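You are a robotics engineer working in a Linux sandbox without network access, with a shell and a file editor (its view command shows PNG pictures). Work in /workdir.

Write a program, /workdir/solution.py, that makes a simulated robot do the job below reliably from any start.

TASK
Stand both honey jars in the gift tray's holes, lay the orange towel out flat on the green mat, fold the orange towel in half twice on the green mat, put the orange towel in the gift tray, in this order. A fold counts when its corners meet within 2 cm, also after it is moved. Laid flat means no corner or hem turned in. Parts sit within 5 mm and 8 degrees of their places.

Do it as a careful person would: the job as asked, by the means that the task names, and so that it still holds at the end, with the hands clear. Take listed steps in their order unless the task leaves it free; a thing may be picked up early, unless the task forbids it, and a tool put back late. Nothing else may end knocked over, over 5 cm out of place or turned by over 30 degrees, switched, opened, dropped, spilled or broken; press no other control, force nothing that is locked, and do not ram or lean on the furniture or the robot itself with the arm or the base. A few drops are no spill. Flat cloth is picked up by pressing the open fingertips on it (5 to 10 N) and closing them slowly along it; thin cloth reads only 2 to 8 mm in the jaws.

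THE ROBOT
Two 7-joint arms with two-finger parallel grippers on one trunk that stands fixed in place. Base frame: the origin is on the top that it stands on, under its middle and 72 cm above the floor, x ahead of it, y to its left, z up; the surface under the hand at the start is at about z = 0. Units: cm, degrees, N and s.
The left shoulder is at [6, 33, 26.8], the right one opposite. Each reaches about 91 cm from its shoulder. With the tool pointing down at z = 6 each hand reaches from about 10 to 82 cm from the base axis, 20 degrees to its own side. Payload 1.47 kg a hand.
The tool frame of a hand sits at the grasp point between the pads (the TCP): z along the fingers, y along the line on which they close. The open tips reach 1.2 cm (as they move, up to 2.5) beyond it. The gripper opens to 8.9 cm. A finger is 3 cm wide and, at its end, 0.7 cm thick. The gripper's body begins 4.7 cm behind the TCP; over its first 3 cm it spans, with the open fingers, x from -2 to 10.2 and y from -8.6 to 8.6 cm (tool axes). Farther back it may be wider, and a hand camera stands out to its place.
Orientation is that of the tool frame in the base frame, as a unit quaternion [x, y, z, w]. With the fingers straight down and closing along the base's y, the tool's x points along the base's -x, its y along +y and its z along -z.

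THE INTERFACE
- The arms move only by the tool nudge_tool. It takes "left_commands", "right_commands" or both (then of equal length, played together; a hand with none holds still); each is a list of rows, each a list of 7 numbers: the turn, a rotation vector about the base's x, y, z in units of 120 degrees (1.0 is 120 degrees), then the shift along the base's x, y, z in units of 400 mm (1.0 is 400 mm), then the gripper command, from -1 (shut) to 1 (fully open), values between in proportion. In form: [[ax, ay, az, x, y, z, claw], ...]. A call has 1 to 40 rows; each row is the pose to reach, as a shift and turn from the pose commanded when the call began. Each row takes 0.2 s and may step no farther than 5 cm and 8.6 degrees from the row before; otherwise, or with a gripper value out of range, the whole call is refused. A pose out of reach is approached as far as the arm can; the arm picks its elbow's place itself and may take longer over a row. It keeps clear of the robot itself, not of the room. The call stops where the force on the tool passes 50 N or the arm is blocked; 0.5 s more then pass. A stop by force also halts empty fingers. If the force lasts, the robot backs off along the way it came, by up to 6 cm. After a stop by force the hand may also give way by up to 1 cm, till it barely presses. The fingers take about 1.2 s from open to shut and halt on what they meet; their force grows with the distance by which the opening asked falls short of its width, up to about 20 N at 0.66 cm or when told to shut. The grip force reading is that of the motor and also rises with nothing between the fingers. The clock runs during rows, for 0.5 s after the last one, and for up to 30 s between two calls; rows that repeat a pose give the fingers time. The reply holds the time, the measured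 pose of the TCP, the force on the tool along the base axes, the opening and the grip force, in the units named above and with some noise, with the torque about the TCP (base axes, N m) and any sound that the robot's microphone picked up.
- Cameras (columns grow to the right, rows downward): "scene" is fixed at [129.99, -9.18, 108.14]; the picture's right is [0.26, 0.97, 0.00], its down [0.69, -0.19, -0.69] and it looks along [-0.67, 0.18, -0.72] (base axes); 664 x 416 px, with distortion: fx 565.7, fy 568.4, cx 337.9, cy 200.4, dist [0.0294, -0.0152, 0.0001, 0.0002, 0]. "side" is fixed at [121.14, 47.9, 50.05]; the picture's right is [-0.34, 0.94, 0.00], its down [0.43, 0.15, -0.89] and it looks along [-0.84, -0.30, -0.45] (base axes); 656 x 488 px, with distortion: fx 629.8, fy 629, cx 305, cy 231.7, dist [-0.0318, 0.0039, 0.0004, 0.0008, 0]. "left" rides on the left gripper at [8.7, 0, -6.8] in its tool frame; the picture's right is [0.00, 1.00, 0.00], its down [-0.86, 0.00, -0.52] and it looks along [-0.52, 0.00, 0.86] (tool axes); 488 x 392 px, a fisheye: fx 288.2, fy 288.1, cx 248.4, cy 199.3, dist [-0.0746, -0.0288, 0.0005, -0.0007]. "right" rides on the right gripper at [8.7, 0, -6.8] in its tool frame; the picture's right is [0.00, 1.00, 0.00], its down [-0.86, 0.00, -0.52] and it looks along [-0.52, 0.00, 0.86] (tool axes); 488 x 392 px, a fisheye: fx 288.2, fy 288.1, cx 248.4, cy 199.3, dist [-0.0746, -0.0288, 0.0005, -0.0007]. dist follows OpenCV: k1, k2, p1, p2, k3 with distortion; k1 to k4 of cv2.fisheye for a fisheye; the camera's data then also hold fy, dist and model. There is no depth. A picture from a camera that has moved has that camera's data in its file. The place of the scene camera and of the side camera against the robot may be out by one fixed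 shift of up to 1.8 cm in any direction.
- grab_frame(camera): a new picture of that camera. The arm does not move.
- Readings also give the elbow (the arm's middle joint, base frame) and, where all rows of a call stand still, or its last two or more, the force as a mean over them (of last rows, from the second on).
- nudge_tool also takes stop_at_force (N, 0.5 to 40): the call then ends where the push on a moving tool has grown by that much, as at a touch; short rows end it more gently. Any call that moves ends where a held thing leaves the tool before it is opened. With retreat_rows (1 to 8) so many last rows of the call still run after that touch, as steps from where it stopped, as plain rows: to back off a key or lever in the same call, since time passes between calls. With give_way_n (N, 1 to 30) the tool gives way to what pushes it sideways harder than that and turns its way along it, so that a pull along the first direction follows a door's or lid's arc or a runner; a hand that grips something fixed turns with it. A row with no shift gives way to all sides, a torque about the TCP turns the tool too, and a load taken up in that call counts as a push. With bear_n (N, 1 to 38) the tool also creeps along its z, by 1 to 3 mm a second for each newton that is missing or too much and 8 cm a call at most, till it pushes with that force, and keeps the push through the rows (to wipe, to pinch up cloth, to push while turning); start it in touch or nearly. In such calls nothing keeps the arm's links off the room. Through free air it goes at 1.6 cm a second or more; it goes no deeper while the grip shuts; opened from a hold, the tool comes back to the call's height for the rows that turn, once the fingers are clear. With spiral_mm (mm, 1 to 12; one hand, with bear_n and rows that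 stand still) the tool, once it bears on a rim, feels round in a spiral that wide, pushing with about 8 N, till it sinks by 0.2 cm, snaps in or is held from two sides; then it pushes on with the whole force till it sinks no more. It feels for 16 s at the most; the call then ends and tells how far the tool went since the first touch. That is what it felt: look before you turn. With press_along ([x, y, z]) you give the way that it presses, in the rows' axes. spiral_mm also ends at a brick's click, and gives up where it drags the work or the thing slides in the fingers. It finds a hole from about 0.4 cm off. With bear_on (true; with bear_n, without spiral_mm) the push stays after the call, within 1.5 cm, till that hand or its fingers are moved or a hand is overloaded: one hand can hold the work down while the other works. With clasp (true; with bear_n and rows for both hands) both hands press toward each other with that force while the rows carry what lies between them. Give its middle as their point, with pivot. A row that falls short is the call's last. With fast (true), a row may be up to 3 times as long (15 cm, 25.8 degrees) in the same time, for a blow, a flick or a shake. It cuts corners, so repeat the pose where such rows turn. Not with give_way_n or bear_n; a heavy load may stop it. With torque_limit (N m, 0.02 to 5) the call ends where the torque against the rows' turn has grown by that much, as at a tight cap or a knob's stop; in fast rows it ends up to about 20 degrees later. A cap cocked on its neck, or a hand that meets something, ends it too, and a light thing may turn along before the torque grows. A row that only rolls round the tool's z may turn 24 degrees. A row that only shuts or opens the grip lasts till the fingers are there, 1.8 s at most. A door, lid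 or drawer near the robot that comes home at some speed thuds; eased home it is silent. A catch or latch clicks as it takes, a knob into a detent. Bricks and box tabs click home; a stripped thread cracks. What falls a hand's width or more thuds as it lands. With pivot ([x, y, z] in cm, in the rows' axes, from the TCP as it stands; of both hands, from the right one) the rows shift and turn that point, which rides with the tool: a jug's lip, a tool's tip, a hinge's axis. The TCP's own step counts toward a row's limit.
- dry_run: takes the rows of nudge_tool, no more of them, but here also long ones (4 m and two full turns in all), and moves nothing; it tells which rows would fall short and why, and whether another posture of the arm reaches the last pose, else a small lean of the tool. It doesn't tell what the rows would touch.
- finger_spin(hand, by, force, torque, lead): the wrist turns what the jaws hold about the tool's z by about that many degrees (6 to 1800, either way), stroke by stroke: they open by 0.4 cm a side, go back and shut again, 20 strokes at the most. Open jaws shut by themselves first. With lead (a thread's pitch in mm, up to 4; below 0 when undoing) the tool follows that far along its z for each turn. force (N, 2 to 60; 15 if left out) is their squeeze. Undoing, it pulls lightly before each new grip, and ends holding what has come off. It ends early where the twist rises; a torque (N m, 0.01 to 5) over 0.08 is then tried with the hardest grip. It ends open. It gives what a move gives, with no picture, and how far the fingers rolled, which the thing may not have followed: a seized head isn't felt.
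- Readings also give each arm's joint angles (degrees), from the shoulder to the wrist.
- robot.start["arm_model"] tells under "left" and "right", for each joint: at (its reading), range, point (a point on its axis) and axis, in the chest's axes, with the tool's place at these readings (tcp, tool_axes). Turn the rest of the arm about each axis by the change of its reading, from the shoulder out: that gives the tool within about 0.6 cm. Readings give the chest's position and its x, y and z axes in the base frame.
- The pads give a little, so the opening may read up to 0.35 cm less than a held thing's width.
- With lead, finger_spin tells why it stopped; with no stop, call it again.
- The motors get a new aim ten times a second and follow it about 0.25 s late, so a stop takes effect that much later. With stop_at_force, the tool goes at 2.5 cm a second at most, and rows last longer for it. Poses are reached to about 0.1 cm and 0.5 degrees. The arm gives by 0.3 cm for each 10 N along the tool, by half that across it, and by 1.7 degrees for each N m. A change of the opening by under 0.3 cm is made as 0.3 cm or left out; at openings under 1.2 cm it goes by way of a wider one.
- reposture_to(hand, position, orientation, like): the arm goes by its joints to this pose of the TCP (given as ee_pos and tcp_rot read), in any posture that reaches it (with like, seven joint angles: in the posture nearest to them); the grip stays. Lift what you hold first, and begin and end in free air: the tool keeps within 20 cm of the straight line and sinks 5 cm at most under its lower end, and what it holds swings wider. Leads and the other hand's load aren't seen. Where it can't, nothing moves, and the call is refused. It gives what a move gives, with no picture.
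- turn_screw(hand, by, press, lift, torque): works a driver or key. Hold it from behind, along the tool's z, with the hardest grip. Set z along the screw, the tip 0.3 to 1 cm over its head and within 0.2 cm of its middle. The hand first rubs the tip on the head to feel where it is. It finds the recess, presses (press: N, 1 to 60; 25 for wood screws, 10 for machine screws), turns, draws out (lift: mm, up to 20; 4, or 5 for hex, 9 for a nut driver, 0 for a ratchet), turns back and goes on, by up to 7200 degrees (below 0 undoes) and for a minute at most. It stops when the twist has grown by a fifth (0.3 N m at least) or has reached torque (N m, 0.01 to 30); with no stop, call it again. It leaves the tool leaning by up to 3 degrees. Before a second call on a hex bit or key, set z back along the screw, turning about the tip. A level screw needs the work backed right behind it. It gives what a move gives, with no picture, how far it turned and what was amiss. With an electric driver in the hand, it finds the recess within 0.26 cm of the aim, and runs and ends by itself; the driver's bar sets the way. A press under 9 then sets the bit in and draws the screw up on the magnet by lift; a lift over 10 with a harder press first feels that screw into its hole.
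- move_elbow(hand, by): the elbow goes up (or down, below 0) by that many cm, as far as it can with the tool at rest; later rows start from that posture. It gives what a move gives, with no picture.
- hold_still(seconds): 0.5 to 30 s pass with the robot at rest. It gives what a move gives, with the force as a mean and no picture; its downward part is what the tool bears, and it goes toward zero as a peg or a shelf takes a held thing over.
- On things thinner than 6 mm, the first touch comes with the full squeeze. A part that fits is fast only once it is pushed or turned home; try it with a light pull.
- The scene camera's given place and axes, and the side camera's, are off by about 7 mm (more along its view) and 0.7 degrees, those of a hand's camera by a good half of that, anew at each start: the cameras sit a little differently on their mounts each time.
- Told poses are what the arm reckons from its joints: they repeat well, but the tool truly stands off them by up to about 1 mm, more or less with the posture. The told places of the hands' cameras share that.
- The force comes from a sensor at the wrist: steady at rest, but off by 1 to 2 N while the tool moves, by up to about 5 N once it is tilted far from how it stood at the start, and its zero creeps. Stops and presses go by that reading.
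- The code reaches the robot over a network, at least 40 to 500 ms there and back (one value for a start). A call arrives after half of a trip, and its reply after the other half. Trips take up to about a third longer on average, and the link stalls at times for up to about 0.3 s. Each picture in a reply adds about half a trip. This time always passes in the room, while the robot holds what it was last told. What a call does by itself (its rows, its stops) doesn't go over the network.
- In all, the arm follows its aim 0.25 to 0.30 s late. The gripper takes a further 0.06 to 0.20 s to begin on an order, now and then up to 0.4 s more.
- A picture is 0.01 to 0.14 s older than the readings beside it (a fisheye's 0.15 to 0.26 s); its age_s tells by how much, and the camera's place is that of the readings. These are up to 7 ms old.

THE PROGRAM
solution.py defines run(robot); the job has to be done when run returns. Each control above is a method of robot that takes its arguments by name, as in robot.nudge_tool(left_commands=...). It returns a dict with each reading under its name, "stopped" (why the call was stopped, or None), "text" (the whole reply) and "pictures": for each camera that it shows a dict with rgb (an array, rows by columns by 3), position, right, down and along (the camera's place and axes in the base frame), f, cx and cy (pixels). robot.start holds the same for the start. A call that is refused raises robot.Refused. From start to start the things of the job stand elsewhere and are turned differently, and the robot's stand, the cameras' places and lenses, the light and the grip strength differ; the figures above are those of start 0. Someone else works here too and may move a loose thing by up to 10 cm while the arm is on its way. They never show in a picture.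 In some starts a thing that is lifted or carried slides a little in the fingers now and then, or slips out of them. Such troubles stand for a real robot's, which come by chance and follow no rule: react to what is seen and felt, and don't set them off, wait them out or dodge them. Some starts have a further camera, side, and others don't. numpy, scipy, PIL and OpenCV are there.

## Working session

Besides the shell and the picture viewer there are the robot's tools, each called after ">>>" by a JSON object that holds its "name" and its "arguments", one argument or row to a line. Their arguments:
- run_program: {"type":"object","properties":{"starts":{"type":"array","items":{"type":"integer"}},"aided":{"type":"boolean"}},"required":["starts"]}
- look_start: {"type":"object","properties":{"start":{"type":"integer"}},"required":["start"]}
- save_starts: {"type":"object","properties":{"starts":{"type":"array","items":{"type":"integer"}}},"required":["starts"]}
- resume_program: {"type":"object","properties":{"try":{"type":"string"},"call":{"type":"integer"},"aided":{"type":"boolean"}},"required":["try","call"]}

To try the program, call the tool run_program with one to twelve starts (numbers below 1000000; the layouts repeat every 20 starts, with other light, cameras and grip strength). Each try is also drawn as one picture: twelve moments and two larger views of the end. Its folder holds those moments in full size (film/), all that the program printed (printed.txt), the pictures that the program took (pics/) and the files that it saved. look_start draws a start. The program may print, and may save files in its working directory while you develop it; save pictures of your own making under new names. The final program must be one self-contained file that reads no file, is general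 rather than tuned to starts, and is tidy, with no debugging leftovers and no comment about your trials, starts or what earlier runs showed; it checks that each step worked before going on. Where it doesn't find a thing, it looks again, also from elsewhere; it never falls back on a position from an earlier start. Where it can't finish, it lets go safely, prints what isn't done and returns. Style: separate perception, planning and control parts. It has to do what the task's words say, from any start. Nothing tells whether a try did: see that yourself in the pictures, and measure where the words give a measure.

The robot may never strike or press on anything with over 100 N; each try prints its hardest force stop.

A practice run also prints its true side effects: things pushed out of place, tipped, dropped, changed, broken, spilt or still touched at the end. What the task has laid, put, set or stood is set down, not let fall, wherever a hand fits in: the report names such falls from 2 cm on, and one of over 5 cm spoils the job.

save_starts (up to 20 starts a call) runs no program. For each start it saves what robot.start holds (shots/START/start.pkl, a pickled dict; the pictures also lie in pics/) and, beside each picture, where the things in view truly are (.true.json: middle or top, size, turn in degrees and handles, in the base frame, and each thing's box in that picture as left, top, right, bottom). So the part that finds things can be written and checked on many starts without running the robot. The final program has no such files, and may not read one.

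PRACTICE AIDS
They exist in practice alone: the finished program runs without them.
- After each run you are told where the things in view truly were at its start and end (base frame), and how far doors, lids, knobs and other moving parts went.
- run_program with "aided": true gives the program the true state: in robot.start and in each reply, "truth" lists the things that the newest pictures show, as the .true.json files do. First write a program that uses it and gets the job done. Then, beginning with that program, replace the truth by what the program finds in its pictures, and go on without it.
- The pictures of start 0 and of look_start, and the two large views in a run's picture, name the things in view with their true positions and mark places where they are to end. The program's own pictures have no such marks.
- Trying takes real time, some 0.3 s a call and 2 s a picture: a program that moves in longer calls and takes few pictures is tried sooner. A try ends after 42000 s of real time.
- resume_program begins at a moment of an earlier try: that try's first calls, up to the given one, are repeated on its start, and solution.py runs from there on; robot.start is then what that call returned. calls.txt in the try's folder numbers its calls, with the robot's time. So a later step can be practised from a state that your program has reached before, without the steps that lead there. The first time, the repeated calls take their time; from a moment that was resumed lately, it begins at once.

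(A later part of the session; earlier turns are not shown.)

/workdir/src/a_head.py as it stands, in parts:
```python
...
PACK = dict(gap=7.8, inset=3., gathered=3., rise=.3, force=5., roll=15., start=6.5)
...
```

>>> {"name": "run_program", "arguments": {
  "starts": [0,1,3,7,14,16,19,22,29,31],
  "aided": true
}}

```text
start 0: the program ran to its end; ended at 622 s after 220 calls; force stops 0; side effects: none; picture: runs/033_start0/film.png
truly, at the start (base frame, cm): little honey jar middle [42.1, 20.3, 3.8], turned 66.0 degrees; little honey jar middle [42.7, 30.6, 3.8], turned 115.0 degrees; orange towel middle [49.5, -22.0, 2.1], its own corners [[38.7, -31.2, 0.6], [40.2, -22.8, 0.1], [61.4, -16.7, 0.7], [45.2, -26.2, 5.6]], 20% lying open; green mat top [40.0, 10.5, 0.0], turned 90.0 degrees; gift tray top [47.5, 48.0, 0.5], turned 90.0 degrees; gift tray middle [44.0, 48.0, 1.8], turned 90.0 degrees
truly, at the end (base frame, cm): little honey jar middle [30.0, 40.9, 4.3], turned 104.0 degrees; little honey jar middle [29.9, 54.9, 4.3], turned -153.0 degrees; orange towel middle [47.4, 50.7, 1.6], its own corners [[36.7, 46.6, 0.6], [40.4, 44.3, 0.6], [39.6, 50.3, 0.6], [38.2, 45.9, 0.8]], 23% lying open; green mat top [40.0, 10.5, 0.0], turned 90.0 degrees; gift tray top [47.5, 48.0, 0.5], turned 90.0 degrees; gift tray middle [44.0, 48.0, 1.8], turned 90.0 degrees

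start 1: the program ran to its end; ended at 754 s after 300 calls; force stops 0; side effects: none; picture: runs/033_start1/film.png
truly, at the start (base frame, cm): little honey jar middle [32.7, 19.0, 3.8], turned 65.0 degrees; little honey jar middle [39.1, 28.3, 3.8], turned 114.0 degrees; orange towel middle [44.5, -22.0, 2.1], its own corners [[33.7, -31.2, 0.6], [35.2, -22.8, 0.1], [56.4, -16.7, 0.7], [40.2, -26.2, 5.6]], 20% lying open; green mat top [35.0, 10.5, 0.0], turned 90.0 degrees; gift tray top [42.5, 48.0, 0.5], turned 90.0 degrees; gift tray middle [39.0, 48.0, 1.8], turned 90.0 degrees
truly, at the end (base frame, cm): little honey jar middle [24.8, 40.8, 4.3], turned 114.0 degrees; little honey jar middle [24.9, 54.8, 4.3], turned 157.0 degrees; orange towel middle [33.2, 5.2, 1.5], its own corners [[29.0, 2.9, 0.7], [33.1, 5.4, 2.5], [44.2, 5.0, 0.1], [31.4, 12.2, 0.1]], 18% lying open; green mat top [35.0, 10.5, 0.0], turned 90.0 degrees; gift tray top [42.5, 48.0, 0.5], turned 90.0 degrees; gift tray middle [39.0, 48.0, 1.8], turned 90.0 degrees

start 3: the program ran to its end; ended at 799 s after 311 calls; force stops 0; side effects: none; picture: runs/033_start3/film.png
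truly, at the start (base frame, cm): little honey jar middle [41.7, 14.4, 3.8], turned 93.0 degrees; little honey jar middle [40.9, 25.3, 3.8], turned 125.0 degrees; orange towel middle [49.5, -27.0, 2.1], its own corners [[38.7, -36.2, 0.6], [40.2, -27.8, 0.1], [61.4, -21.7, 0.7], [45.2, -31.2, 5.6]], 20% lying open; green mat top [40.0, 5.5, 0.0], turned 90.0 degrees; gift tray top [47.5, 43.0, 0.5], turned 90.0 degrees; gift tray middle [44.0, 43.0, 1.8], turned 90.0 degrees
truly, at the end (base frame, cm): little honey jar middle [30.0, 36.0, 4.3], turned 128.0 degrees; little honey jar middle [29.9, 50.0, 4.3], turned -157.0 degrees; orange towel middle [35.1, 1.3, 0.7], its own corners [[37.2, 23.2, 0.9], [33.4, 18.6, 0.1], [29.0, -19.4, 0.1], [39.6, -19.6, 0.8]], 34% lying open; green mat top [40.0, 5.5, 0.0], turned 90.0 degrees; gift tray top [47.5, 43.0, 0.5], turned 90.0 degrees; gift tray middle [44.0, 43.0, 1.8], turned 90.0 degrees

start 7: the program ran to its end; ended at 646 s after 248 calls; force stops 0; side effects: gift towel on the floor; picture: runs/033_start7/film.png
truly, at the start (base frame, cm): little honey jar middle [20.7, 20.6, 3.8], turned 114.0 degrees; little honey jar middle [23.7, 31.7, 3.8], turned 69.0 degrees; orange towel middle [29.5, -17.0, 2.1], its own corners [[18.7, -26.2, 0.6], [20.3, -17.8, 0.1], [41.4, -11.7, 0.7], [25.2, -21.2, 5.6]], 20% lying open; green mat top [20.0, 15.5, 0.0], turned 90.0 degrees; gift tray top [27.5, 53.0, 0.5], turned 90.0 degrees; gift tray middle [24.0, 53.0, 1.8], turned 90.0 degrees
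truly, at the end (base frame, cm): little honey jar middle [9.9, 60.0, 4.3], turned -125.0 degrees; little honey jar middle [9.8, 46.1, 4.3], turned 133.0 degrees; orange towel middle [48.5, 12.5, -70.6], its own corners [[48.6, -10.7, -71.9], [45.5, -4.3, -71.9], [40.8, 33.6, -71.6], [53.3, 26.8, -71.9]], 26% lying open; green mat top [20.0, 15.5, 0.0], turned 90.0 degrees; gift tray top [27.5, 53.0, 0.5], turned 90.0 degrees; gift tray middle [24.0, 53.0, 1.8], turned 90.0 degrees

start 14: the program ran to its end; ended at 743 s after 296 calls; force stops 0; side effects: none; picture: runs/033_start14/film.png
truly, at the start (base frame, cm): little honey jar middle [32.8, 25.5, 3.8], turned 64.0 degrees; little honey jar middle [39.9, 36.0, 3.8], turned 54.0 degrees; orange towel middle [44.5, -17.0, 2.1], its own corners [[33.7, -26.2, 0.6], [35.3, -17.8, 0.1], [56.4, -11.7, 0.7], [40.2, -21.2, 5.6]], 20% lying open; green mat top [35.0, 15.5, 0.0], turned 90.0 degrees; gift tray top [42.5, 53.0, 0.5], turned 90.0 degrees; gift tray middle [39.0, 53.0, 1.8], turned 90.0 degrees
truly, at the end (base frame, cm): little honey jar middle [24.7, 46.2, 4.3], turned 115.0 degrees; little honey jar middle [24.7, 60.3, 4.3], turned 102.0 degrees; orange towel middle [33.9, 10.4, 1.2], its own corners [[30.3, -8.8, 3.0], [47.4, -0.1, 1.4], [29.1, 10.6, 0.1], [29.9, 21.8, 1.9]], 32% lying open; green mat top [35.0, 15.5, 0.0], turned 90.0 degrees; gift tray top [42.5, 53.0, 0.5], turned 90.0 degrees; gift tray middle [39.0, 53.0, 1.8], turned 90.0 degrees

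start 16: the program ran to its end; ended at 343 s after 149 calls; force stops 0; side effects: gift towel on the floor; picture: runs/033_start16/film.png
truly, at the start (base frame, cm): little honey jar middle [20.8, 20.2, 3.8], turned 124.0 degrees; little honey jar middle [23.8, 37.1, 3.8], turned 96.0 degrees; orange towel middle [29.5, -17.0, 2.1], its own corners [[18.7, -26.2, 0.6], [20.3, -17.8, 0.1], [41.4, -11.7, 0.7], [25.2, -21.2, 5.6]], 20% lying open; green mat top [20.0, 15.5, 0.0], turned 90.0 degrees; gift tray top [27.5, 53.0, 0.5], turned 90.0 degrees; gift tray middle [24.0, 53.0, 1.8], turned 90.0 degrees
truly, at the end (base frame, cm): little honey jar middle [9.8, 60.0, 4.3], turned -114.0 degrees; little honey jar middle [9.7, 46.0, 4.3], turned 156.0 degrees; orange towel middle [47.3, -8.4, -70.0], its own corners [[52.3, -1.0, -71.9], [46.2, 4.5, -71.9], [42.6, -19.3, -71.9], [43.0, -1.1, -71.9]], 19% lying open; green mat top [20.0, 15.5, 0.0], turned 90.0 degrees; gift tray top [27.5, 53.0, 0.5], turned 90.0 degrees; gift tray middle [24.0, 53.0, 1.8], turned 90.0 degrees

start 19: the program ran to its end; ended at 358 s after 165 calls; force stops 0; side effects: gift towel on the floor; picture: runs/033_start19/film.png
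truly, at the start (base frame, cm): little honey jar middle [30.2, 20.6, 3.8], turned 126.0 degrees; little honey jar middle [28.6, 34.8, 3.8], turned 96.0 degrees; orange towel middle [39.5, -17.0, 2.1], its own corners [[28.7, -26.2, 0.6], [30.3, -17.8, 0.1], [51.4, -11.7, 0.7], [35.3, -21.1, 5.6]], 20% lying open; green mat top [30.0, 15.5, 0.0], turned 90.0 degrees; gift tray top [37.4, 53.0, 0.5], turned 90.0 degrees; gift tray middle [34.0, 53.0, 1.8], turned 90.0 degrees
truly, at the end (base frame, cm): little honey jar middle [19.9, 45.9, 4.3], turned -179.0 degrees; little honey jar middle [19.9, 60.0, 4.3], turned 154.0 degrees; orange towel middle [55.4, 15.6, -70.6], its own corners [[57.4, 21.0, -71.9], [51.2, 35.2, -71.9], [64.4, 13.6, -71.9], [55.5, -8.8, -70.8]], 26% lying open; green mat top [30.0, 15.5, 0.0], turned 90.0 degrees; gift tray top [37.5, 53.0, 0.5], turned 90.0 degrees; gift tray middle [34.0, 53.0, 1.8], turned 90.0 degrees

start 22: the program ran to its end; ended at 805 s after 317 calls; force stops 0; side effects: none; picture: runs/033_start22/film.png
truly, at the start (base frame, cm): little honey jar middle [45.1, 14.3, 3.8], turned 59.0 degrees; little honey jar middle [40.9, 26.5, 3.8], turned 93.0 degrees; orange towel middle [49.5, -27.0, 2.1], its own corners [[38.7, -36.2, 0.6], [40.3, -27.8, 0.1], [61.4, -21.7, 0.7], [45.3, -31.1, 5.6]], 20% lying open; green mat top [40.0, 5.5, 0.0], turned 90.0 degrees; gift tray top [47.4, 43.0, 0.5], turned 90.0 degrees; gift tray middle [44.0, 43.0, 1.8], turned 90.0 degrees
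truly, at the end (base frame, cm): little honey jar middle [29.8, 35.9, 4.3], turned 91.0 degrees; little honey jar middle [29.8, 49.9, 4.3], turned 138.0 degrees; orange towel middle [35.1, -2.4, 0.9], its own corners [[37.1, 8.0, 1.9], [36.1, 1.7, 1.1], [31.4, -14.0, 0.1], [37.1, -17.0, 0.1]], 29% lying open; green mat top [40.0, 5.5, 0.0], turned 90.0 degrees; gift tray top [47.5, 43.0, 0.5], turned 90.0 degrees; gift tray middle [44.0, 43.0, 1.8], turned 90.0 degrees

start 29: the program ran to its end; ended at 789 s after 300 calls; force stops 0; side effects: none; picture: runs/033_start29/film.png
truly, at the start (base frame, cm): little honey jar middle [31.9, 21.9, 3.8], turned 71.0 degrees; little honey jar middle [35.3, 31.7, 3.8], turned 54.0 degrees; orange towel middle [39.5, -17.0, 2.1], its own corners [[28.7, -26.2, 0.6], [30.3, -17.8, 0.1], [51.4, -11.7, 0.7], [35.3, -21.1, 5.6]], 20% lying open; green mat top [30.0, 15.5, 0.0], turned 90.0 degrees; gift tray top [37.4, 53.0, 0.5], turned 90.0 degrees; gift tray middle [34.0, 53.0, 1.8], turned 90.0 degrees
truly, at the end (base frame, cm): little honey jar middle [19.5, 45.8, 4.3], turned 110.0 degrees; little honey jar middle [19.2, 59.9, 4.3], turned 90.0 degrees; orange towel middle [30.0, 11.8, 0.6], its own corners [[31.8, -9.9, 0.6], [23.3, -8.7, 0.1], [26.2, 34.1, 0.5], [31.4, 32.6, 0.5]], 33% lying open; green mat top [30.0, 15.5, 0.0], turned 90.0 degrees; gift tray top [37.2, 52.7, 0.5], turned 90.0 degrees; gift tray middle [33.7, 52.7, 1.8], turned 90.0 degrees

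start 31: the program ran to its end; ended at 638 s after 241 calls; force stops 0; side effects: none; picture: runs/033_start31/film.png
truly, at the start (base frame, cm): little honey jar middle [34.2, 24.0, 3.8], turned 64.0 degrees; little honey jar middle [38.9, 32.5, 3.8], turned 115.0 degrees; orange towel middle [44.5, -17.0, 2.1], its own corners [[33.7, -26.2, 0.6], [35.3, -17.8, 0.1], [56.4, -11.7, 0.7], [40.2, -21.2, 5.6]], 20% lying open; green mat top [35.0, 15.5, 0.0], turned 90.0 degrees; gift tray top [42.5, 53.0, 0.5], turned 90.0 degrees; gift tray middle [39.0, 53.0, 1.8], turned 90.0 degrees
truly, at the end (base frame, cm): little honey jar middle [24.9, 46.0, 4.3], turned 116.0 degrees; little honey jar middle [24.9, 60.0, 4.3], turned 156.0 degrees; orange towel middle [33.2, 11.9, 0.7], its own corners [[32.3, 33.9, 0.1], [36.5, 31.4, 0.9], [34.9, -9.8, 0.3], [31.3, -7.0, 0.1]], 31% lying open; green mat top [35.0, 15.5, 0.0], turned 90.0 degrees; gift tray top [42.5, 53.0, 0.5], turned 90.0 degrees; gift tray middle [39.0, 53.0, 1.8], turned 90.0 degrees
```

```bash
cd /workdir && python3 dev/s.py 033
```

```text
0: 
    w77 t0 !!gather:not in the fingers@165 t0 w24 tr t2 t1 w33 S42 t1 t1 w40 S43 t3 t1 w24 S42 t1 t1 w24 S45 R66 t0 w24/29 S36 [31.5x42.7] slid [31.6x42.8] flaw1.06 flaw1.06 w33/29 FAR [20.6x43.0] slid [31.7x43.0] flaw0.70 FLAT o0.98 top1.6 w24/20 [21.8x31.6] F1 1.1,2.4 w40/40 [16.6x22.5] F2 3.9 w53 PACK 6.1 END@622 6.1
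1: 
    w65 t0 w19 tr t1 t1 w17 S50 L51 t0 w29/17 S38 [31.5x43.2] slid [31.6x43.1] flaw0.70 FLAT o0.98 top0.8 w24/29 [21.9x31.9] F1 0.9,0.5 w43/36 [16.8x22.2] F2 3.1 w137 PACK 6.2 
    w79 t10 w36 tr t16 w41 tr t3 t3 w29 tr t2 t2 w31 S44 t3 t3 w36 S43 !!take_long_hem:not get opposite corners@556 
    t1 w29 t5 t3 w24 tr t0 t0 w41 S44 t1 t0 w43 S45 L47 t0 w17/43 !!take_long_hem:thing left the tool@737 END@754 15.4
3: 
    w84 t1 !!gather:thing left the tool@141 t1 w25 tr t1 t1 w31 S45 R67 t0 w25/25 S36 [31.5x42.9] slid [31.8x42.9] flaw0.98 FLAT o0.99 top0.8 w28/28 [21.9x32.2] F1 1.0,2.9 w43/37 [17.0x22.4] F2 2.3 w108 PACK 6.3 
    w133 t13 w59 tr t5 w28 tr t16 w28 tr t3 t0 !!gather:not in the fingers@537 t0 w31 tr t0 t0 w31 S45 R66 t0 w31/28 S35 [31.5x42.8] slid [31.7x42.9] flaw4.16 flaw4.16 w28/25 FAR [31.5x43.1] slid [31.8x43.1] flaw4.01 flaw4.01 w25/25 FAR [31.5x43.2] slid [31.7x43.2] flaw3.98 flaw3.98 w25/25 FAR !!spread:does not lie flat@785 END@799 43.4
7: 
    w67 t2 !!gather:thing left the tool@160 t3 w19 tr t0 t0 w17 S49 R74 t0 w24/29 S39 [31.5x42.7] slid [31.5x42.5] flaw1.77 flaw1.77 w29/31 FAR [31.5x43.1] slid [31.5x42.5] flaw1.42 flaw1.42 w29/31 FAR [31.5x43.1] slid [31.5x42.7] flaw1.40 flaw1.40 w29/29 FAR !!spread:does not lie flat@417 
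    t1 w31 t0 t0 w31 S45 R62 t0 !!gather:not in the fingers@519 t0 w31/29 S35 [16.4x41.9] slid [31.5x41.9] flaw1.85 flaw1.85 !!gather:thing left the tool@600 w24/29 FAR !!spread:not on the mat@637
14: 
    w72 t1 w15 tr t0 t0 !!gather:not in the fingers@174 t0 w29 S48 R61 t2 w15/32 S35 [31.5x43.4] slid [31.8x43.2] flaw0.90 FLAT o0.98 top1.1 w29/29 !!fold:fell short@290 
    t4 w44 t2 t1 w55 tr t7 t1 w32 tr t11 t11 w25 S41 t5 t5 w21 S43 !!take_long_hem:not get opposite corners@498 
    t5 w21 t0 t0 !!gather:thing left the tool@565 t1 w29 S41 t2 t2 w29 S40 t2 t2 w36 S41 t2 t2 w87 S43 !!take_long_hem:not get opposite corners@728 END@743 30.6
16: 
    w64 t0 w24 tr t1 !!trail:not on the mat@233 
    
    
    
    
   
19: 
    w68 t8 w88 tr t0 t0 w23 S46 R69 t0 w88/29 S40 !!spread:not on the mat@254 
    
    
    
    
   
22: 
    w62 t1 !!gather:not in the fingers@150 t1 w27 tr t0 t0 w23 S49 !!take_long_hem:thing left the tool@220 
    t0 w20 t3 t3 w27 S41 t1 t0 w16 S53 L64 t0 w27/16 !!stretch:not in the fingers@373 
    t2 w27 t5 t5 w35 S39 t0 t0 w47 S40 t5 t5 w31 S40 t2 t2 w121 S41 !!take_long_hem:not get opposite corners@583 
    t12 w51 t1 w39 tr t0 t0 w27 S40 t0 t0 w27 S42 t3 t2 w35 S41 !!take_long_hem:not get opposite corners@790 END@805 25.1
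29: !!take_jar:not in the fingers@107 
    w69 t0 !!gather:not in the fingers@201 t1 w27 tr t0 t0 !!gather:not in the fingers@254 t0 w27 S46 R66 t0 w24/27 S35 [20.5x42.3] slid [30.9x42.5] flaw0.83 FLAT o0.98 top0.9 w27/27 [21.7x32.0] F1 1.1,1.6 w45/39 [16.7x22.3] F2 2.4 w57 PACK 2.5 
    w75 t15 w57 tr t1 w93 tr t2 t2 w24 S47 L69 t0 w36/24 S36 [31.5x42.7] slid [30.6x42.9] flaw1.36 flaw1.36 w27/27 FAR [31.5x42.9] slid [31.5x43.0] flaw1.35 flaw1.35 w33/27 FAR [31.5x43.0] slid [31.5x43.0] flaw1.30 flaw1.30 w27/27 FAR !!spread:does not lie flat@772 END@788 44.4
31: 
    w60 t0 w21 tr t0 t0 w24 !!stretch:not in the fingers@184 
    w15 t7 w27 tr t0 t0 w24 S44 t0 t0 w21 S43 t0 t0 w39 tr t0 t0 w27 S47 L46 t0 w27/27 S33 [31.5x40.2] slid [31.3x42.0] flaw2.75 flaw2.75 w27/24 FAR [31.5x42.7] slid [31.7x42.8] flaw1.72 flaw1.72 w27/27 FAR [31.5x42.9] slid [31.7x42.9] flaw1.77 flaw1.77 w27/27 FAR !!spread:does not lie flat@624 END@638 43.8
```

```bash
cd /workdir && tail -n 22 runs/033_start16/log.txt | cut -c1-260 | head -14; echo; grep -n "" runs/033_start19/log.txt | sed -n 12,34p | cut -c1-260; echo; tail -n 16 runs/033_start7/log.txt | cut -c1-260
```

```text
 238.7  recover  l[26.0,15.6,33.5] w8.88 r[31.0,-51.2,34.0] w8.88 C[[52.3,-1.0,-71.9],[46.2,4.5,-71.9],[42.6,-19.3,-71.9],[43.0,-1.1,-71.9]] o0.19 top-65.4 d[8.2,24.1,18.2,9.3,20.7,6.4]
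 238.7  note |
 258.1   let_go  l[31.0,51.1,34.0] w8.88 r[23.1,-24.4,35.4] w8.88 C[[52.3,-1.0,-71.9],[46.2,4.5,-71.9],[42.6,-19.3,-71.9],[43.0,-1.1,-71.9]] o0.19 top-65.4 d[8.2,24.1,18.2,9.3,20.7,6.4]
 260.5   let_go  l[31.0,51.1,33.9] w8.88 r[23.0,-24.4,41.5] w8.88 C[[52.3,-1.0,-71.9],[46.2,4.5,-71.9],[42.6,-19.3,-71.9],[43.0,-1.1,-71.9]] o0.19 top-65.4 d[8.2,24.1,18.2,9.3,20.7,6.4]
 260.5  recover  l[31.0,51.1,33.9] w8.88 r[23.0,-24.4,41.5] w8.88 C[[52.3,-1.0,-71.9],[46.2,4.5,-71.9],[42.6,-19.3,-71.9],[43.0,-1.1,-71.9]] o0.19 top-65.4 d[8.2,24.1,18.2,9.3,20.7,6.4]
 260.5  note |
 277.7   let_go  l[31.0,51.2,34.0] w8.88 r[23.1,-24.4,35.5] w8.88 C[[52.3,-1.0,-71.9],[46.2,4.5,-71.9],[42.6,-19.3,-71.9],[43.0,-1.1,-71.9]] o0.19 top-65.4 d[8.2,24.1,18.2,9.3,20.7,6.4]
 280.1   let_go  l[31.0,51.2,34.0] w8.88 r[23.0,-24.4,41.4] w8.88 C[[52.3,-1.0,-71.9],[46.2,4.5,-71.9],[42.6,-19.3,-71.9],[43.0,-1.1,-71.9]] o0.19 top-65.4 d[8.2,24.1,18.2,9.3,20.7,6.4]
 280.1  recover  l[31.0,51.2,34.0] w8.88 r[23.0,-24.4,41.4] w8.88 C[[52.3,-1.0,-71.9],[46.2,4.5,-71.9],[42.6,-19.3,-71.9],[43.0,-1.1,-71.9]] o0.19 top-65.4 d[8.2,24.1,18.2,9.3,20.7,6.4]
 280.1  note |
 297.3   let_go  l[31.0,51.1,34.0] w8.88 r[23.1,-24.5,35.4] w8.88 C[[52.3,-1.0,-71.9],[46.2,4.5,-71.9],[42.6,-19.3,-71.9],[43.0,-1.1,-71.9]] o0.19 top-65.4 d[8.2,24.1,18.2,9.3,20.7,6.4]
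 299.8   let_go  l[31.0,51.1,34.0] w8.88 r[23.0,-24.5,41.5] w8.88 C[[52.3,-1.0,-71.9],[46.2,4.5,-71.9],[42.6,-19.3,-71.9],[43.0,-1.1,-71.9]] o0.19 top-65.4 d[8.2,24.1,18.2,9.3,20.7,6.4]
 299.8  recover  l[31.0,51.1,34.0] w8.88 r[23.0,-24.5,41.5] w8.88 C[[52.3,-1.0,-71.9],[46.2,4.5,-71.9],[42.6,-19.3,-71.9],[43.0,-1.1,-71.9]] o0.19 top-65.4 d[8.2,24.1,18.2,9.3,20.7,6.4]
 299.8  note |

12:  99.0    seat_jar  l[19.9,45.9,6.8] w5.12 r[31.0,-51.2,28.0] w8.88 C[[28.7,-26.2,0.6],[30.3,-17.8,0.1],[51.4,-11.7,0.7],[35.3,-21.1,5.6]] o0.20 top5.6 d[8.6,22.0,19.3,9.7,26.9,8.1]
13: 101.8    let_go  l[19.8,45.9,12.7] w6.68 r[31.0,-51.2,28.0] w8.88 C[[28.7,-26.2,0.6],[30.3,-17.8,0.1],[51.4,-11.7,0.7],[35.3,-21.1,5.6]] o0.20 top5.6 d[8.6,22.0,19.3,9.7,26.9,8.1]
14: 101.8   move_jar 
15: 104.1  fill_hole 
16: 104.1  note |
17: 123.5    gather  l[31.0,51.2,28.0] w8.88 r[42.8,-11.9,4.7] w0.68 C[[28.5,-26.1,0.7],[30.2,-17.9,0.1],[50.8,-12.1,0.7],[37.6,-20.9,3.0]] o0.19 top5.6 d[8.4,21.4,16.0,10.7,26.3,8.5]
18: 136.1     let_go  l[31.0,51.2,28.0] w8.88 r[33.0,31.4,10.0] w6.01 C[[47.6,5.5,0.1],[29.0,5.4,1.9],[40.9,30.9,0.1],[27.2,21.5,0.7]] o0.34 top4.7 d[18.7,28.2,16.6,25.9,26.3,16.2]
19: 142.5     tip [40.1  3.5] [0. 1.] l[26.0,5.5,27.4] w8.88 r[31.0,-51.1,28.0] w8.84 C[[47.6,5.5,0.1],[29.0,5.4,1.9],[40.9,30.9,0.1],[27.2,21.5,0.7]] o0.34 top4.7 d[18.7,28.2,16.6,25.9,26.3,16.2]
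20: 153.7     gather  l[40.0,5.8,4.4] w0.88 r[31.0,-51.1,28.0] w8.84 C[[47.2,4.1,1.8],[30.7,3.9,2.0],[40.9,30.9,0.1],[27.8,20.5,0.9]] o0.32 top4.6 d[16.5,28.9,16.7,25.4,27.6,16.9]
21: 153.7    trail 
22: 167.9    tip [31.2  8. ] [0.1 1. ] l[35.0,36.9,29.0] w0.88 r[29.0,8.0,27.4] w8.84 C[[41.4,38.9,24.7],[28.7,31.4,7.3],[31.4,7.6,0.8],[42.8,21.2,0.1]] o0.26 top28.4 d[22.8,24.8,17.8,30.3,40.6,18.8]
23: 170.7    tip [31.2  7.9] [0.1 1. ] l[35.0,36.9,29.0] w0.88 r[29.1,8.0,27.4] w8.84 C[[41.4,38.9,24.7],[28.7,31.4,7.3],[31.4,7.6,0.8],[42.8,21.2,0.1]] o0.26 top28.4 d[22.8,24.8,17.8,30.3,40.6,18.8]
24: 186.2    gather  l[35.0,36.9,29.0] w0.88 r[31.4,10.2,4.3] w0.23 C[[41.5,38.8,24.7],[27.5,32.4,7.3],[31.9,8.7,1.1],[43.1,21.4,0.1]] o0.26 top28.4 d[23.2,24.9,17.0,30.2,39.4,20.4]
25: 194.2    stretch 45.68 l[51.0,34.6,32.5] w0.88 r[51.0,-11.6,32.4] w0.23 C[[58.2,33.4,30.1],[48.0,24.0,12.5],[51.6,-12.9,29.1],[53.8,1.7,8.4]] o0.22 top31.9 d[22.4,40.6,25.4,38.7,46.8,23.4]
26: 203.2    stripes -69
27: 207.2    let_go  l[25.1,34.4,3.4] w0.88 r[25.0,-11.3,9.3] w4.04 C[[31.9,32.7,0.3],[38.2,24.4,0.5],[22.1,-12.0,0.1],[46.6,1.1,0.1]] o0.57 top2.8 d[10.4,39.8,27.8,34.9,45.8,24.8]
28: 209.8    tip [46.5  1. ] [-1.   0.3] l[25.1,34.4,3.4] w0.88 r[37.0,3.4,27.5] w8.88 C[[31.9,32.7,0.3],[38.2,24.4,0.5],[22.1,-12.0,0.1],[46.6,1.1,0.1]] o0.57 top2.8 d[10.4,39.8,27.8,34.9,45.8,24.8]
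29: 231.7    gather  l[25.1,34.3,3.4] w0.88 r[44.3,1.6,4.4] w0.29 C[[32.3,33.7,0.3],[38.2,24.5,0.4],[22.0,-11.6,0.1],[44.9,1.7,1.1]] o0.60 top2.9 d[10.9,39.6,26.5,34.4,46.5,23.8]
30: 239.0    stretch 39.57 l[30.0,34.4,36.4] w0.88 r[30.0,-5.6,36.5] w0.29 C[[35.7,31.0,36.4],[27.1,38.3,13.8],[23.1,-2.8,7.3],[30.1,-6.3,33.1]] o0.26 top36.4 d[25.3,41.8,27.0,37.9,46.3,48.7]
31: 239.0   take_long_hem 39.57
32: 249.4   let_go  l[59.9,33.2,9.3] w3.96 r[59.9,-6.4,9.3] w4.00 C[[59.9,29.8,-25.9],[51.6,37.6,0.1],[41.4,-3.6,0.9],[52.4,-9.0,-14.9]] o0.38 top0.9 d[28.4,42.5,20.0,41.0,46.6,49.0]
33: 254.2  !! spread the towel is not on the mat l[32.0,13.6,31.4] w8.88 r[31.0,-51.1,28.0] w8.84 C[[57.4,21.0,-71.9],[51.2,35.2,-71.9],[64.4,13.6,-71.9],[55.5,-8.8,-70.8]] o0.26 top-66.6 d[15.5,25.3,24.1,29.9,10.2,44.2]
34: 257.0   let_go  l[32.0,13.4,37.4] w8.88 r[31.0,-51.1,28.1] w8.84 C[[57.4,21.0,-71.9],[51.2,35.2,-71.9],[64.4,13.6,-71.9],[55.5,-8.8,-70.8]] o0.26 top-66.6 d[15.5,25.3,24.1,29.9,10.2,44.2]

 579.0    drag  l[15.8,21.0,8.7] w0.00 r[15.3,-4.4,8.5] w0.00 C[[44.6,-9.6,0.4],[13.5,-9.3,0.1],[13.9,32.8,0.5],[44.2,32.5,1.0]] o0.98 top1.5 d[31.1,42.1,30.3,42.1,52.3,51.9]
 579.0   slide  l[15.8,21.0,8.7] w0.00 r[15.3,-4.4,8.5] w0.00 C[[44.6,-9.6,0.4],[13.5,-9.3,0.1],[13.9,32.8,0.5],[44.2,32.5,1.0]] o0.98 top1.5 d[31.1,42.1,30.3,42.1,52.3,51.9]
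 583.5   rectangle R([29.1 12. ] -0.2 [31.5 41.9])
 583.5   flaw 1.85
 583.5   flaw 1.85
 600.8        stop: stopped in row 4 (left hand): the held thing left the tool; the commanded pose is now the measured one l[41.8,31.3,4.3] w0.00 r[41.6,-7.3,4.3] w0.29 goal [41.9 31.3  4.7 89.8  0.6 -0.2  0. ] [41.8 -7.2  4.7 89.8  0.5 -0.2  0. ] [ 92 -93 -86
 600.8    !! gather stopped in row 4 (left hand): the held thing left the tool; the commanded pose is now the measured one l[41.8,31.3,4.3] w0.00 r[41.6,-7.3,4.3] w0.29 C[[43.0,-9.9,1.4],[15.4,-10.0,0.1],[15.5,32.9,0.5],[44.8,31.3,1.1]] o0.94 top3.4 d[27.6,42.
 604.8    let_go  l[41.7,31.3,9.1] w4.01 r[41.5,-7.3,9.1] w4.01 C[[45.4,-9.9,0.1],[15.4,-10.0,0.1],[15.5,32.9,0.5],[45.8,31.5,0.5]] o0.95 top1.4 d[30.0,42.9,30.3,41.4,52.2,51.4]
 620.1    gather  l[41.8,30.8,4.4] w0.24 r[41.6,-6.8,4.4] w0.29 C[[43.0,-10.1,2.1],[16.9,-9.1,0.1],[19.1,34.1,0.5],[42.7,31.2,0.5]] o0.86 top3.8 d[26.2,43.3,23.8,41.3,50.3,47.9]
 622.4   take_far_side 37.65
 632.3   let_go  l[47.8,32.2,9.4] w3.96 r[47.9,-5.4,9.2] w4.01 C[[48.6,-10.7,-71.9],[45.5,-4.3,-71.9],[40.8,33.6,-71.6],[53.3,26.8,-71.9]] o0.26 top-67.2 d[7.1,38.2,14.2,37.8,45.0,32.1]
 637.5  !! spread the towel is not on the mat l[21.9,13.5,31.4] w8.88 r[31.0,-51.1,28.0] w8.88 C[[48.6,-10.7,-71.9],[45.5,-4.3,-71.9],[40.8,33.6,-71.6],[53.3,26.8,-71.9]] o0.26 top-67.2 d[7.1,38.2,14.2,37.8,45.0,32.1]
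 640.0   let_go  l[21.8,13.4,37.4] w8.88 r[31.0,-51.1,28.0] w8.88 C[[48.6,-10.7,-71.9],[45.5,-4.3,-71.9],[40.8,33.6,-71.6],[53.3,26.8,-71.9]] o0.26 top-67.2 d[7.1,38.2,14.2,37.8,45.0,32.1]
 642.2   let_go  l[21.8,13.4,37.4] w8.88 r[31.0,-51.1,34.0] w8.88 C[[48.6,-10.7,-71.9],[45.5,-4.3,-71.9],[40.8,33.6,-71.6],[53.3,26.8,-71.9]] o0.26 top-67.2 d[7.1,38.2,14.2,37.8,45.0,32.1]
 642.2  recover  l[21.8,13.4,37.4] w8.88 r[31.0,-51.1,34.0] w8.88 C[[48.6,-10.7,-71.9],[45.5,-4.3,-71.9],[40.8,33.6,-71.6],[53.3,26.8,-71.9]] o0.26 top-67.2 d[7.1,38.2,14.2,37.8,45.0,32.1]
 646.0  END l[31.0,51.2,28.0] w8.88 r[31.0,-51.2,28.0] w8.88 C[[48.6,-10.7,-71.9],[45.5,-4.3,-71.9],[40.8,33.6,-71.6],[53.3,26.8,-71.9]] o0.26 top-67.2 d[7.1,38.2,14.2,37.8,45.0,32.1] cpu 6
```

```bash
cd /workdir && python3 - <<'EOF'
import json
for s,a,b in ((7,620,640),(16,150,240),(19,235,255)):
    print('start',s)
    for l in open(f'runs/033_start{s}/data.jsonl'):
        d=json.loads(l)
        if a<=d['t']<=b and d['tag']!='params': print(round(d['t']),d['tag'],d['C'],d['open'],d['tips'],d['w'])
EOF
sed -n 17,26p runs/033_start16/log.txt | cut -c1-250; grep -n -i "floor\|fell\|thud" runs/033_start{7,16,19}/*.txt | cut -c1-300 | head
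```

```text
start 7
620 gather [[43.0, -10.1, 2.1], [16.9, -9.1, 0.1], [19.1, 34.1, 0.5], [42.7, 31.2, 0.5]] 0.86 {'left': [41.75, 30.77, 1.93], 'right': [41.62, -6.78, 1.86]} {'left': 0.24, 'right': 0.29}
622 carry [[31.1, -10.2, 20.3], [17.8, -9.6, 0.1], [19.5, 33.1, 0.3], [30.6, 31.2, 18.5]] 0.4 {'left': [29.62, 30.77, 19.94], 'right': [29.71, -6.88, 19.97]} {'left': 0.24, 'right': 0.29}
625 carry [[20.3, -8.6, 30.8], [17.0, -7.7, 6.3], [18.2, 34.9, 6.6], [19.0, 32.7, 29.3]] 0.11 {'left': [19.11, 32.33, 31.03], 'right': [18.97, -5.28, 30.51]} {'left': 0.24, 'right': 0.29}
630 carry [[49.2, -8.7, 1.1], [25.7, -7.7, 0.1], [28.0, 34.8, 0.6], [48.7, 32.7, -0.7]] 0.73 {'left': [47.85, 32.23, 0.75], 'right': [47.83, -5.36, 0.82]} {'left': 0.24, 'right': 0.29}
start 16
169 gather [[36.4, 3.2, 1.5], [36.1, 20.3, 0.1], [41.4, 30.5, 0.4], [26.2, 22.2, 2.2]] 0.37 {'left': [34.98, 4.42, 1.83], 'right': [31.02, -51.07, 25.57]} {'left': 0.24, 'right': 8.88}
177 carry [[34.6, 36.9, 26.1], [36.2, 39.5, 0.3], [45.6, 16.8, -16.8], [32.2, 24.1, 0.2]] 0.21 {'left': [34.96, 36.96, 26.49], 'right': [31.02, -51.07, 25.57]} {'left': 0.2, 'right': 8.88}
195 carry [[33.3, -10.4, 1.0], [44.5, 4.9, -15.1], [42.0, -13.2, -41.1], [43.0, 0.1, -28.2]] 0.13 {'left': [33.05, -11.42, 1.5], 'right': [30.98, -51.15, 25.51]} {'left': 0.2, 'right': 8.88}
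start 19
241 carry [[26.9, 30.1, 32.8], [19.4, 37.2, 13.5], [13.2, -3.4, 5.7], [20.5, -7.0, 31.6]] 0.27 {'left': [20.39, 33.28, 32.88], 'right': [20.43, -6.36, 32.52]} {'left': 0.88, 'right': 0.29}
247 carry [[65.9, 30.0, 2.9], [38.2, 37.0, 0.1], [33.0, -4.7, 1.0], [60.1, -7.0, 0.0]] 0.91 {'left': [59.94, 33.19, 0.77], 'right': [59.93, -6.35, 0.85]} {'left': 0.88, 'right': 0.29}
 135.1    gather  l[31.0,51.2,28.0] w8.88 r[32.6,-12.1,4.8] w0.64 C[[18.8,-26.2,0.6],[20.0,-18.0,0.1],[40.1,-14.1,2.2],[26.5,-20.2,4.3]] o0.18 top5.8 d[8.3,20.6,15.1,10.4,24.5,8.0]
 146.9     let_go  l[31.0,51.2,27.9] w8.88 r[33.1,31.6,9.9] w6.00 C[[35.5,1.9,0.1],[35.8,21.4,0.1],[41.4,30.6,0.5],[25.8,23.7,2.0]] o0.36 top5.1 d[19.5,10.8,17.1,23.9,29.3,10.4]
 153.3     tip [35.4  2. ] [-0.2  1. ] l[26.0,5.6,27.4] w8.88 r[31.0,-51.1,28.1] w8.88 C[[35.5,1.9,0.1],[35.8,21.4,0.1],[41.4,30.6,0.5],[25.8,23.7,2.0]] o0.36 top5.1 d[19.5,10.8,17.1,23.9,29.3,10.4]
 168.9     gather  l[35.0,4.4,4.3] w0.24 r[31.0,-51.1,28.1] w8.88 C[[36.4,3.2,1.5],[36.1,20.3,0.1],[41.4,30.5,0.4],[26.2,22.2,2.2]] o0.37 top5.1 d[17.2,11.5,17.4,21.6,27.8,10.3]
 168.9    trail 
 182.1    tip [37.3 22.4] [0.5 0.9] l[35.0,37.0,29.0] w0.20 r[29.0,7.9,27.4] w8.88 C[[34.5,37.0,26.3],[33.1,38.5,0.3],[46.8,27.5,-20.8],[35.9,22.7,0.2]] o0.18 top27.1 d[26.1,27.5,24.1,29.8,49.6,16.0]
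 197.2     let_go  l[33.0,-11.3,10.0] w6.04 r[31.0,-51.2,28.0] w8.88 C[[52.3,-1.0,-71.9],[46.2,4.5,-71.9],[42.6,-19.3,-71.9],[43.0,-1.1,-71.9]] o0.19 top-65.4 d[8.2,24.1,18.2,9.3,20.7,6.4]
 214.4     let_go  l[26.0,15.6,9.1] w4.00 r[31.0,-51.1,28.0] w8.88 C[[52.3,-1.0,-71.9],[46.2,4.5,-71.9],[42.6,-19.3,-71.9],[43.0,-1.1,-71.9]] o0.19 top-65.4 d[8.2,24.1,18.2,9.3,20.7,6.4]
 230.6     let_go  l[26.0,15.6,9.1] w4.04 r[31.0,-51.1,28.0] w8.88 C[[52.3,-1.0,-71.9],[46.2,4.5,-71.9],[42.6,-19.3,-71.9],[43.0,-1.1,-71.9]] o0.19 top-65.4 d[8.2,24.1,18.2,9.3,20.7,6.4]
 233.2    !! trail the towel is not on the mat l[26.0,15.6,27.4] w8.88 r[31.0,-51.1,28.0] w8.88 C[[52.3,-1.0,-71.9],[46.2,4.5,-71.9],[42.6,-19.3,-71.9],[43.0,-1.1,-71.9]] o0.19 top-65.4 d[8.2,24.1,18.2,9.3,20.7,6.4]
```

```bash
cd /workdir
python3 - <<'EOF'
import json,numpy as np
np.set_printoptions(precision=1,suppress=True,linewidth=200)
for s in (0,1,3,29):
    print('start',s)
    on=False
    for l in open(f'runs/033_start{s}/data.jsonl'):
        d=json.loads(l)
        if d['tag']=='params' and d['cycle']==0: print('  spare',d['F'][0]['spare'],d['F'][1]['spare'],'off',d['F'][1]['offset'],d['P'])
        if d['tag']=='spread': on=True
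        if on and d['tag']!='rect': print('  ',round(d['t']),d['tag'],str(d['C']).replace(' ',''),'L',np.array(d['tips']['left']),'R',np.array(d['tips']['right']))
        if d['tag']=='pack': break
EOF
```

```text
start 0
  spare 7.0 7.0 off 0.0 {'gap': 7.8, 'inset': 2.0, 'gathered': 2.0, 'rise': 0.3, 'force': 5.0, 'roll': 15.0, 'start': 6.5}
   498 spread [[56.4,30.7,0.1],[26.1,29.6,0.1],[26.3,-13.4,0.1],[57.5,-12.3,0.2]] L [36.4  8.3 35. ] R [ 31.  -51.2  25.4]
   525 gather [[56.3,29.6,0.1],[25.9,27.9,0.1],[26.9,-11.7,0.1],[58.1,-9.6,0.2]] L [26.7  8.3  2.2] R [56.1  8.4  1.7]
   531 carry [[17.9,-12.3,1.7],[21.5,17.8,3.7],[20.7,16.6,3.2],[18.4,-12.1,5.0]] L [20.3 17.1 23.5] R [ 20.3 -12.2  23.4]
   533 carry [[20.3,-12.5,1.7],[21.8,17.8,3.7],[21.2,16.8,3.2],[20.2,-12.3,5.3]] L [20.3 17.1 23.5] R [ 20.3 -12.2  23.5]
   537 carry [[28.7,-12.8,0.5],[30.4,18.4,0.4],[29.7,17.6,0.3],[31.0,-13.4,0.1]] L [50.  17.2  1.4] R [ 50.  -12.2   1.4]
   546 fold [[28.7,-12.8,0.6],[30.4,18.4,0.4],[29.7,17.6,0.3],[31.0,-13.4,0.1]] L [33.9  2.5 24.4] R [ 31.  -51.1  25.5]
   562 gather [[28.8,-9.1,0.6],[31.4,15.8,0.6],[30.6,14.8,0.2],[30.7,-9.4,0.2]] L [30.6  2.6  2.5] R [49.9  1.9  2.6]
   568 carry [[19.3,13.7,5.4],[19.5,11.0,3.0],[19.6,12.4,5.8],[19.3,12.1,6.0]] L [20.  12.  17.8] R [20.  -7.2 17.8]
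   569 carry [[19.6,13.8,5.5],[20.0,11.1,3.1],[19.9,12.5,5.8],[19.6,12.2,6.0]] L [20.  12.1 17.8] R [20.  -7.1 17.8]
   573 carry [[31.6,13.6,0.5],[29.7,11.1,0.1],[33.2,12.7,0.3],[31.7,12.3,0.5]] L [44.  12.   1.4] R [44.  -7.3  1.4]
   582 fold [[31.5,13.6,0.5],[29.6,11.1,0.1],[33.2,12.6,0.3],[31.7,12.3,0.5]] L [30.7  2.4 18.8] R [ 31.1 -51.2  25.5]
   603 gather [[34.6,13.4,0.6],[32.6,11.0,0.1],[35.9,12.5,0.2],[34.8,11.9,0.6]] L [45.2  2.1  2.6] R [ 31.  -51.2  25.5]
   610 carry [[36.9,41.7,5.1],[40.0,42.0,3.0],[39.2,42.7,5.0],[38.3,41.4,5.4]] L [47.  41.1 16.8] R [ 31.  -51.1  25.5]
   614 carry [[36.7,46.6,0.6],[40.4,44.3,0.6],[39.6,50.3,0.6],[38.2,45.9,0.8]] L [47.4 54.5  2.1] R [ 31.  -51.1  25.5]
   619 pack [[36.7,46.6,0.6],[40.4,44.3,0.6],[39.6,50.3,0.6],[38.2,45.9,0.8]] L [40.8 47.6 19.1] R [ 31.  -51.1  25.5]
start 1
  spare 3.0 7.0 off 0.0 {'gap': 7.8, 'inset': 3.2, 'gathered': 3.0, 'rise': 0.3, 'force': 5.0, 'roll': 15.0, 'start': 13.0}
   244 spread [[25.8,30.1,0.7],[56.8,29.5,0.5],[57.4,-12.2,0.1],[26.1,-12.7,0.1]] L [36.4  8.1 35. ] R [ 31.  -51.1  25.5]
   261 gather [[25.6,28.2,0.7],[56.7,28.0,0.5],[57.4,-10.8,0.1],[26.3,-11.2,0.1]] L [26.8  8.5  2. ] R [56.   8.4  1.7]
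   267 carry [[25.4,18.1,3.5],[22.9,-12.5,3.9],[22.4,-13.2,3.8],[24.5,17.2,3.5]] L [24.2 17.  23.6] R [ 24.2 -12.1  23.5]
   268 carry [[25.1,18.2,3.5],[24.6,-12.6,3.8],[24.2,-13.1,3.6],[24.2,17.4,3.5]] L [24.2 17.1 23.5] R [ 24.2 -12.1  23.5]
   272 carry [[30.2,18.2,0.1],[30.6,-13.1,0.2],[30.4,-13.1,1.1],[30.0,17.8,0.3]] L [50.  17.   1.4] R [ 50.  -12.1   1.5]
   280 fold [[30.2,18.2,0.1],[30.6,-13.1,0.2],[30.4,-13.1,1.1],[30.0,17.8,0.3]] L [33.8  2.5 24.5] R [ 31.  -51.1  25.4]
   294 gather [[31.0,15.5,0.1],[30.6,-9.6,0.3],[30.5,-9.5,1.1],[30.7,14.4,0.4]] L [31.2  2.2  2.7] R [50.6  2.2  2.6]
   299 carry [[19.3,12.3,3.7],[18.2,12.5,5.6],[17.7,12.7,5.6],[19.9,12.7,5.7]] L [20.  12.1 17.9] R [19.9 -7.2 17.9]
   300 carry [[18.9,12.3,3.7],[17.9,12.5,5.6],[17.5,12.8,5.6],[19.6,12.8,5.7]] L [19.9 12.1 17.9] R [19.9 -7.1 17.9]
   304 carry [[30.0,12.4,0.3],[31.5,12.9,0.6],[31.5,12.9,1.4],[33.2,12.9,0.1]] L [44.  12.1  1.5] R [43.9 -7.2  1.5]
   313 fold [[30.0,12.4,0.3],[31.5,12.8,0.7],[31.5,12.8,1.5],[33.1,12.9,0.1]] L [30.7  2.5 18.9] R [ 31.  -51.   25.4]
   330 gather [[33.0,12.3,0.3],[34.9,12.5,0.7],[34.9,12.5,1.5],[36.2,12.6,0.1]] L [44.3  2.3  2.5] R [ 31.  -51.2  25.5]
   336 carry [[37.7,33.6,2.3],[35.2,34.5,5.5],[33.9,33.8,6.1],[38.5,33.6,3.8]] L [42.  34.5 16.8] R [ 31.  -51.2  25.5]
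   340 carry [[38.3,40.0,0.7],[35.0,43.4,0.7],[33.6,43.9,1.7],[39.2,41.8,0.6]] L [42.5 54.5  2.1] R [ 31.  -51.2  25.5]
   344 pack [[38.2,39.9,0.7],[34.9,43.4,0.6],[33.5,43.8,1.6],[39.2,41.7,0.6]] L [36.  47.5 18.9] R [ 31.  -51.2  25.5]
start 3
  spare 7.0 3.0 off -0.4 {'gap': 7.8, 'inset': 3.2, 'gathered': 3.0, 'rise': 0.3, 'force': 5.0, 'roll': 15.0, 'start': 6.5}
   263 spread [[57.4,24.5,0.1],[26.7,24.2,0.1],[26.3,-18.5,0.1],[57.0,-17.4,0.1]] L [36.4  3.1 35. ] R [ 31.  -51.1  25.5]
   280 gather [[57.4,22.8,0.2],[26.6,22.4,0.1],[26.3,-16.9,0.1],[56.9,-16.0,0.1]] L [27.   3.1  1.9] R [56.4  3.1  1.7]
   286 carry [[19.7,-18.5,3.7],[19.3,11.9,3.8],[19.9,13.1,3.4],[19.2,-17.1,3.7]] L [20.3 12.2 23.4] R [ 20.3 -17.2  23.4]
   287 carry [[21.9,-18.5,3.9],[19.6,11.8,3.8],[20.2,13.2,3.3],[21.3,-17.1,3.8]] L [20.4 12.3 23.4] R [ 20.3 -17.2  23.5]
   291 carry [[32.8,-18.1,0.1],[30.4,12.4,0.5],[29.9,13.3,0.4],[30.4,-16.8,1.2]] L [50.  12.1  1.4] R [ 50.  -17.2   1.4]
   300 fold [[32.8,-18.1,0.1],[30.4,12.4,0.5],[29.9,13.3,0.4],[30.4,-16.8,1.2]] L [34.  -2.5 24.4] R [ 31.  -51.1  25.5]
   313 gather [[30.2,-14.9,0.1],[30.3,8.2,0.4],[29.9,8.8,0.4],[30.0,-12.9,0.3]] L [31.1 -3.   2.7] R [50.5 -2.6  2.5]
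   318 carry [[23.6,7.2,5.3],[24.4,7.0,5.5],[24.8,8.0,6.0],[22.8,8.4,8.0]] L [23.6  7.1 18.1] R [ 23.7 -12.2  18.2]
   320 carry [[23.8,7.3,5.3],[24.5,7.0,5.5],[25.0,8.0,5.9],[22.6,8.6,8.0]] L [23.7  7.2 18.1] R [ 23.7 -12.1  18.1]
   323 carry [[31.4,8.1,0.1],[32.0,7.3,0.1],[33.6,8.2,0.1],[33.6,8.8,0.3]] L [44.   7.2  1.5] R [ 44.  -12.1   1.4]
   332 fold [[31.4,8.1,0.1],[32.0,7.3,0.1],[33.6,8.2,0.1],[33.6,8.8,0.3]] L [30.6 -2.5 19.1] R [ 31.  -51.1  25.5]
   351 gather [[34.1,7.6,0.1],[34.4,7.1,0.1],[35.9,7.9,0.1],[36.3,8.1,0.6]] L [44.8 -2.6  2.5] R [ 31.  -51.1  25.5]
   358 carry [[41.6,35.6,3.4],[42.0,38.4,3.6],[42.4,38.6,2.5],[41.0,32.5,6.1]] L [47.1 36.5 16.8] R [ 31.  -51.1  25.5]
   361 carry [[40.6,37.8,0.6],[41.9,43.6,1.2],[42.1,42.5,0.6],[38.2,40.4,0.6]] L [47.2 49.8  2.1] R [ 31.  -51.1  25.5]
   366 pack [[40.5,37.5,0.6],[41.8,43.6,1.3],[42.1,42.5,0.6],[38.1,40.3,0.6]] L [40.8 43.  19. ] R [ 31.  -51.1  25.5]
start 29
  spare 7.0 7.0 off -0.4 {'gap': 7.8, 'inset': 3.2, 'gathered': 3.0, 'rise': 0.3, 'force': 5.0, 'roll': 15.0, 'start': 13.0}
   351 spread [[52.9,34.7,0.1],[22.0,34.5,0.1],[21.2,-7.8,0.1],[52.1,-7.1,0.1]] L [31.9 13.3 34.9] R [ 30.9 -51.1  25.4]
   368 gather [[53.1,33.1,0.1],[22.0,32.9,0.1],[21.2,-6.2,0.1],[52.0,-5.8,0.1]] L [22.3 13.6  1.9] R [50.9 13.4  1.7]
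   374 carry [[19.6,-8.8,3.2],[20.8,22.1,3.4],[21.2,22.9,3.4],[19.5,-7.0,3.3]] L [20.6 21.9 23.4] R [20.6 -6.7 23.2]
   376 carry [[21.8,-8.9,3.2],[20.7,22.1,3.3],[21.1,23.0,3.4],[21.4,-7.0,3.3]] L [20.5 21.9 23.4] R [20.5 -6.7 23.2]
   380 carry [[30.8,-9.3,0.1],[30.3,21.8,0.1],[30.0,22.9,0.1],[30.6,-7.7,0.3]] L [50.  21.8  1.4] R [50.  -6.7  1.4]
   389 fold [[30.8,-9.3,0.1],[30.3,21.8,0.1],[30.0,22.9,0.1],[30.6,-7.7,0.3]] L [33.9  7.5 24.2] R [ 31.  -51.2  25.5]
   402 gather [[30.6,-5.5,0.2],[30.5,17.9,0.1],[30.1,18.3,0.2],[30.4,-3.7,0.3]] L [31.4  6.5  2.7] R [50.4  7.   2.7]
   408 carry [[19.0,18.2,5.1],[19.8,17.4,5.3],[19.7,17.9,5.9],[18.9,18.8,7.9]] L [19.8 17.1 18. ] R [19.9 -2.  18. ]
   409 carry [[19.2,18.1,5.1],[20.0,17.3,5.3],[19.8,17.9,5.9],[18.9,18.7,7.9]] L [19.8 17.1 18. ] R [19.8 -2.  18.1]
   413 carry [[31.3,18.1,0.4],[32.1,17.6,0.1],[33.1,18.2,0.1],[33.5,19.0,0.3]] L [44.  17.2  1.4] R [44.  -1.9  1.4]
   421 fold [[31.4,18.1,0.4],[32.1,17.6,0.1],[33.1,18.2,0.1],[33.6,19.1,0.4]] L [30.6  7.5 19.1] R [ 31.  -51.3  25.5]
   440 gather [[34.0,17.7,0.5],[34.6,17.3,0.1],[35.5,17.9,0.1],[36.4,18.2,0.4]] L [44.7  7.7  2.5] R [ 31.1 -51.2  25.5]
   446 carry [[28.9,37.8,4.6],[29.0,38.8,4.8],[30.0,39.5,4.1],[29.3,37.8,7.4]] L [36.5 39.6 16.7] R [ 31.1 -51.2  25.5]
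   450 carry [[27.3,48.1,1.1],[27.6,48.5,0.8],[27.5,48.4,0.6],[27.5,50.5,1.1]] L [36.8 59.5  2. ] R [ 31.1 -51.2  25.5]
   455 pack [[27.3,48.0,1.1],[27.6,48.4,0.8],[27.5,48.4,0.6],[27.5,50.5,1.1]] L [30.4 52.6 19. ] R [ 31.1 -51.2  25.5]
```

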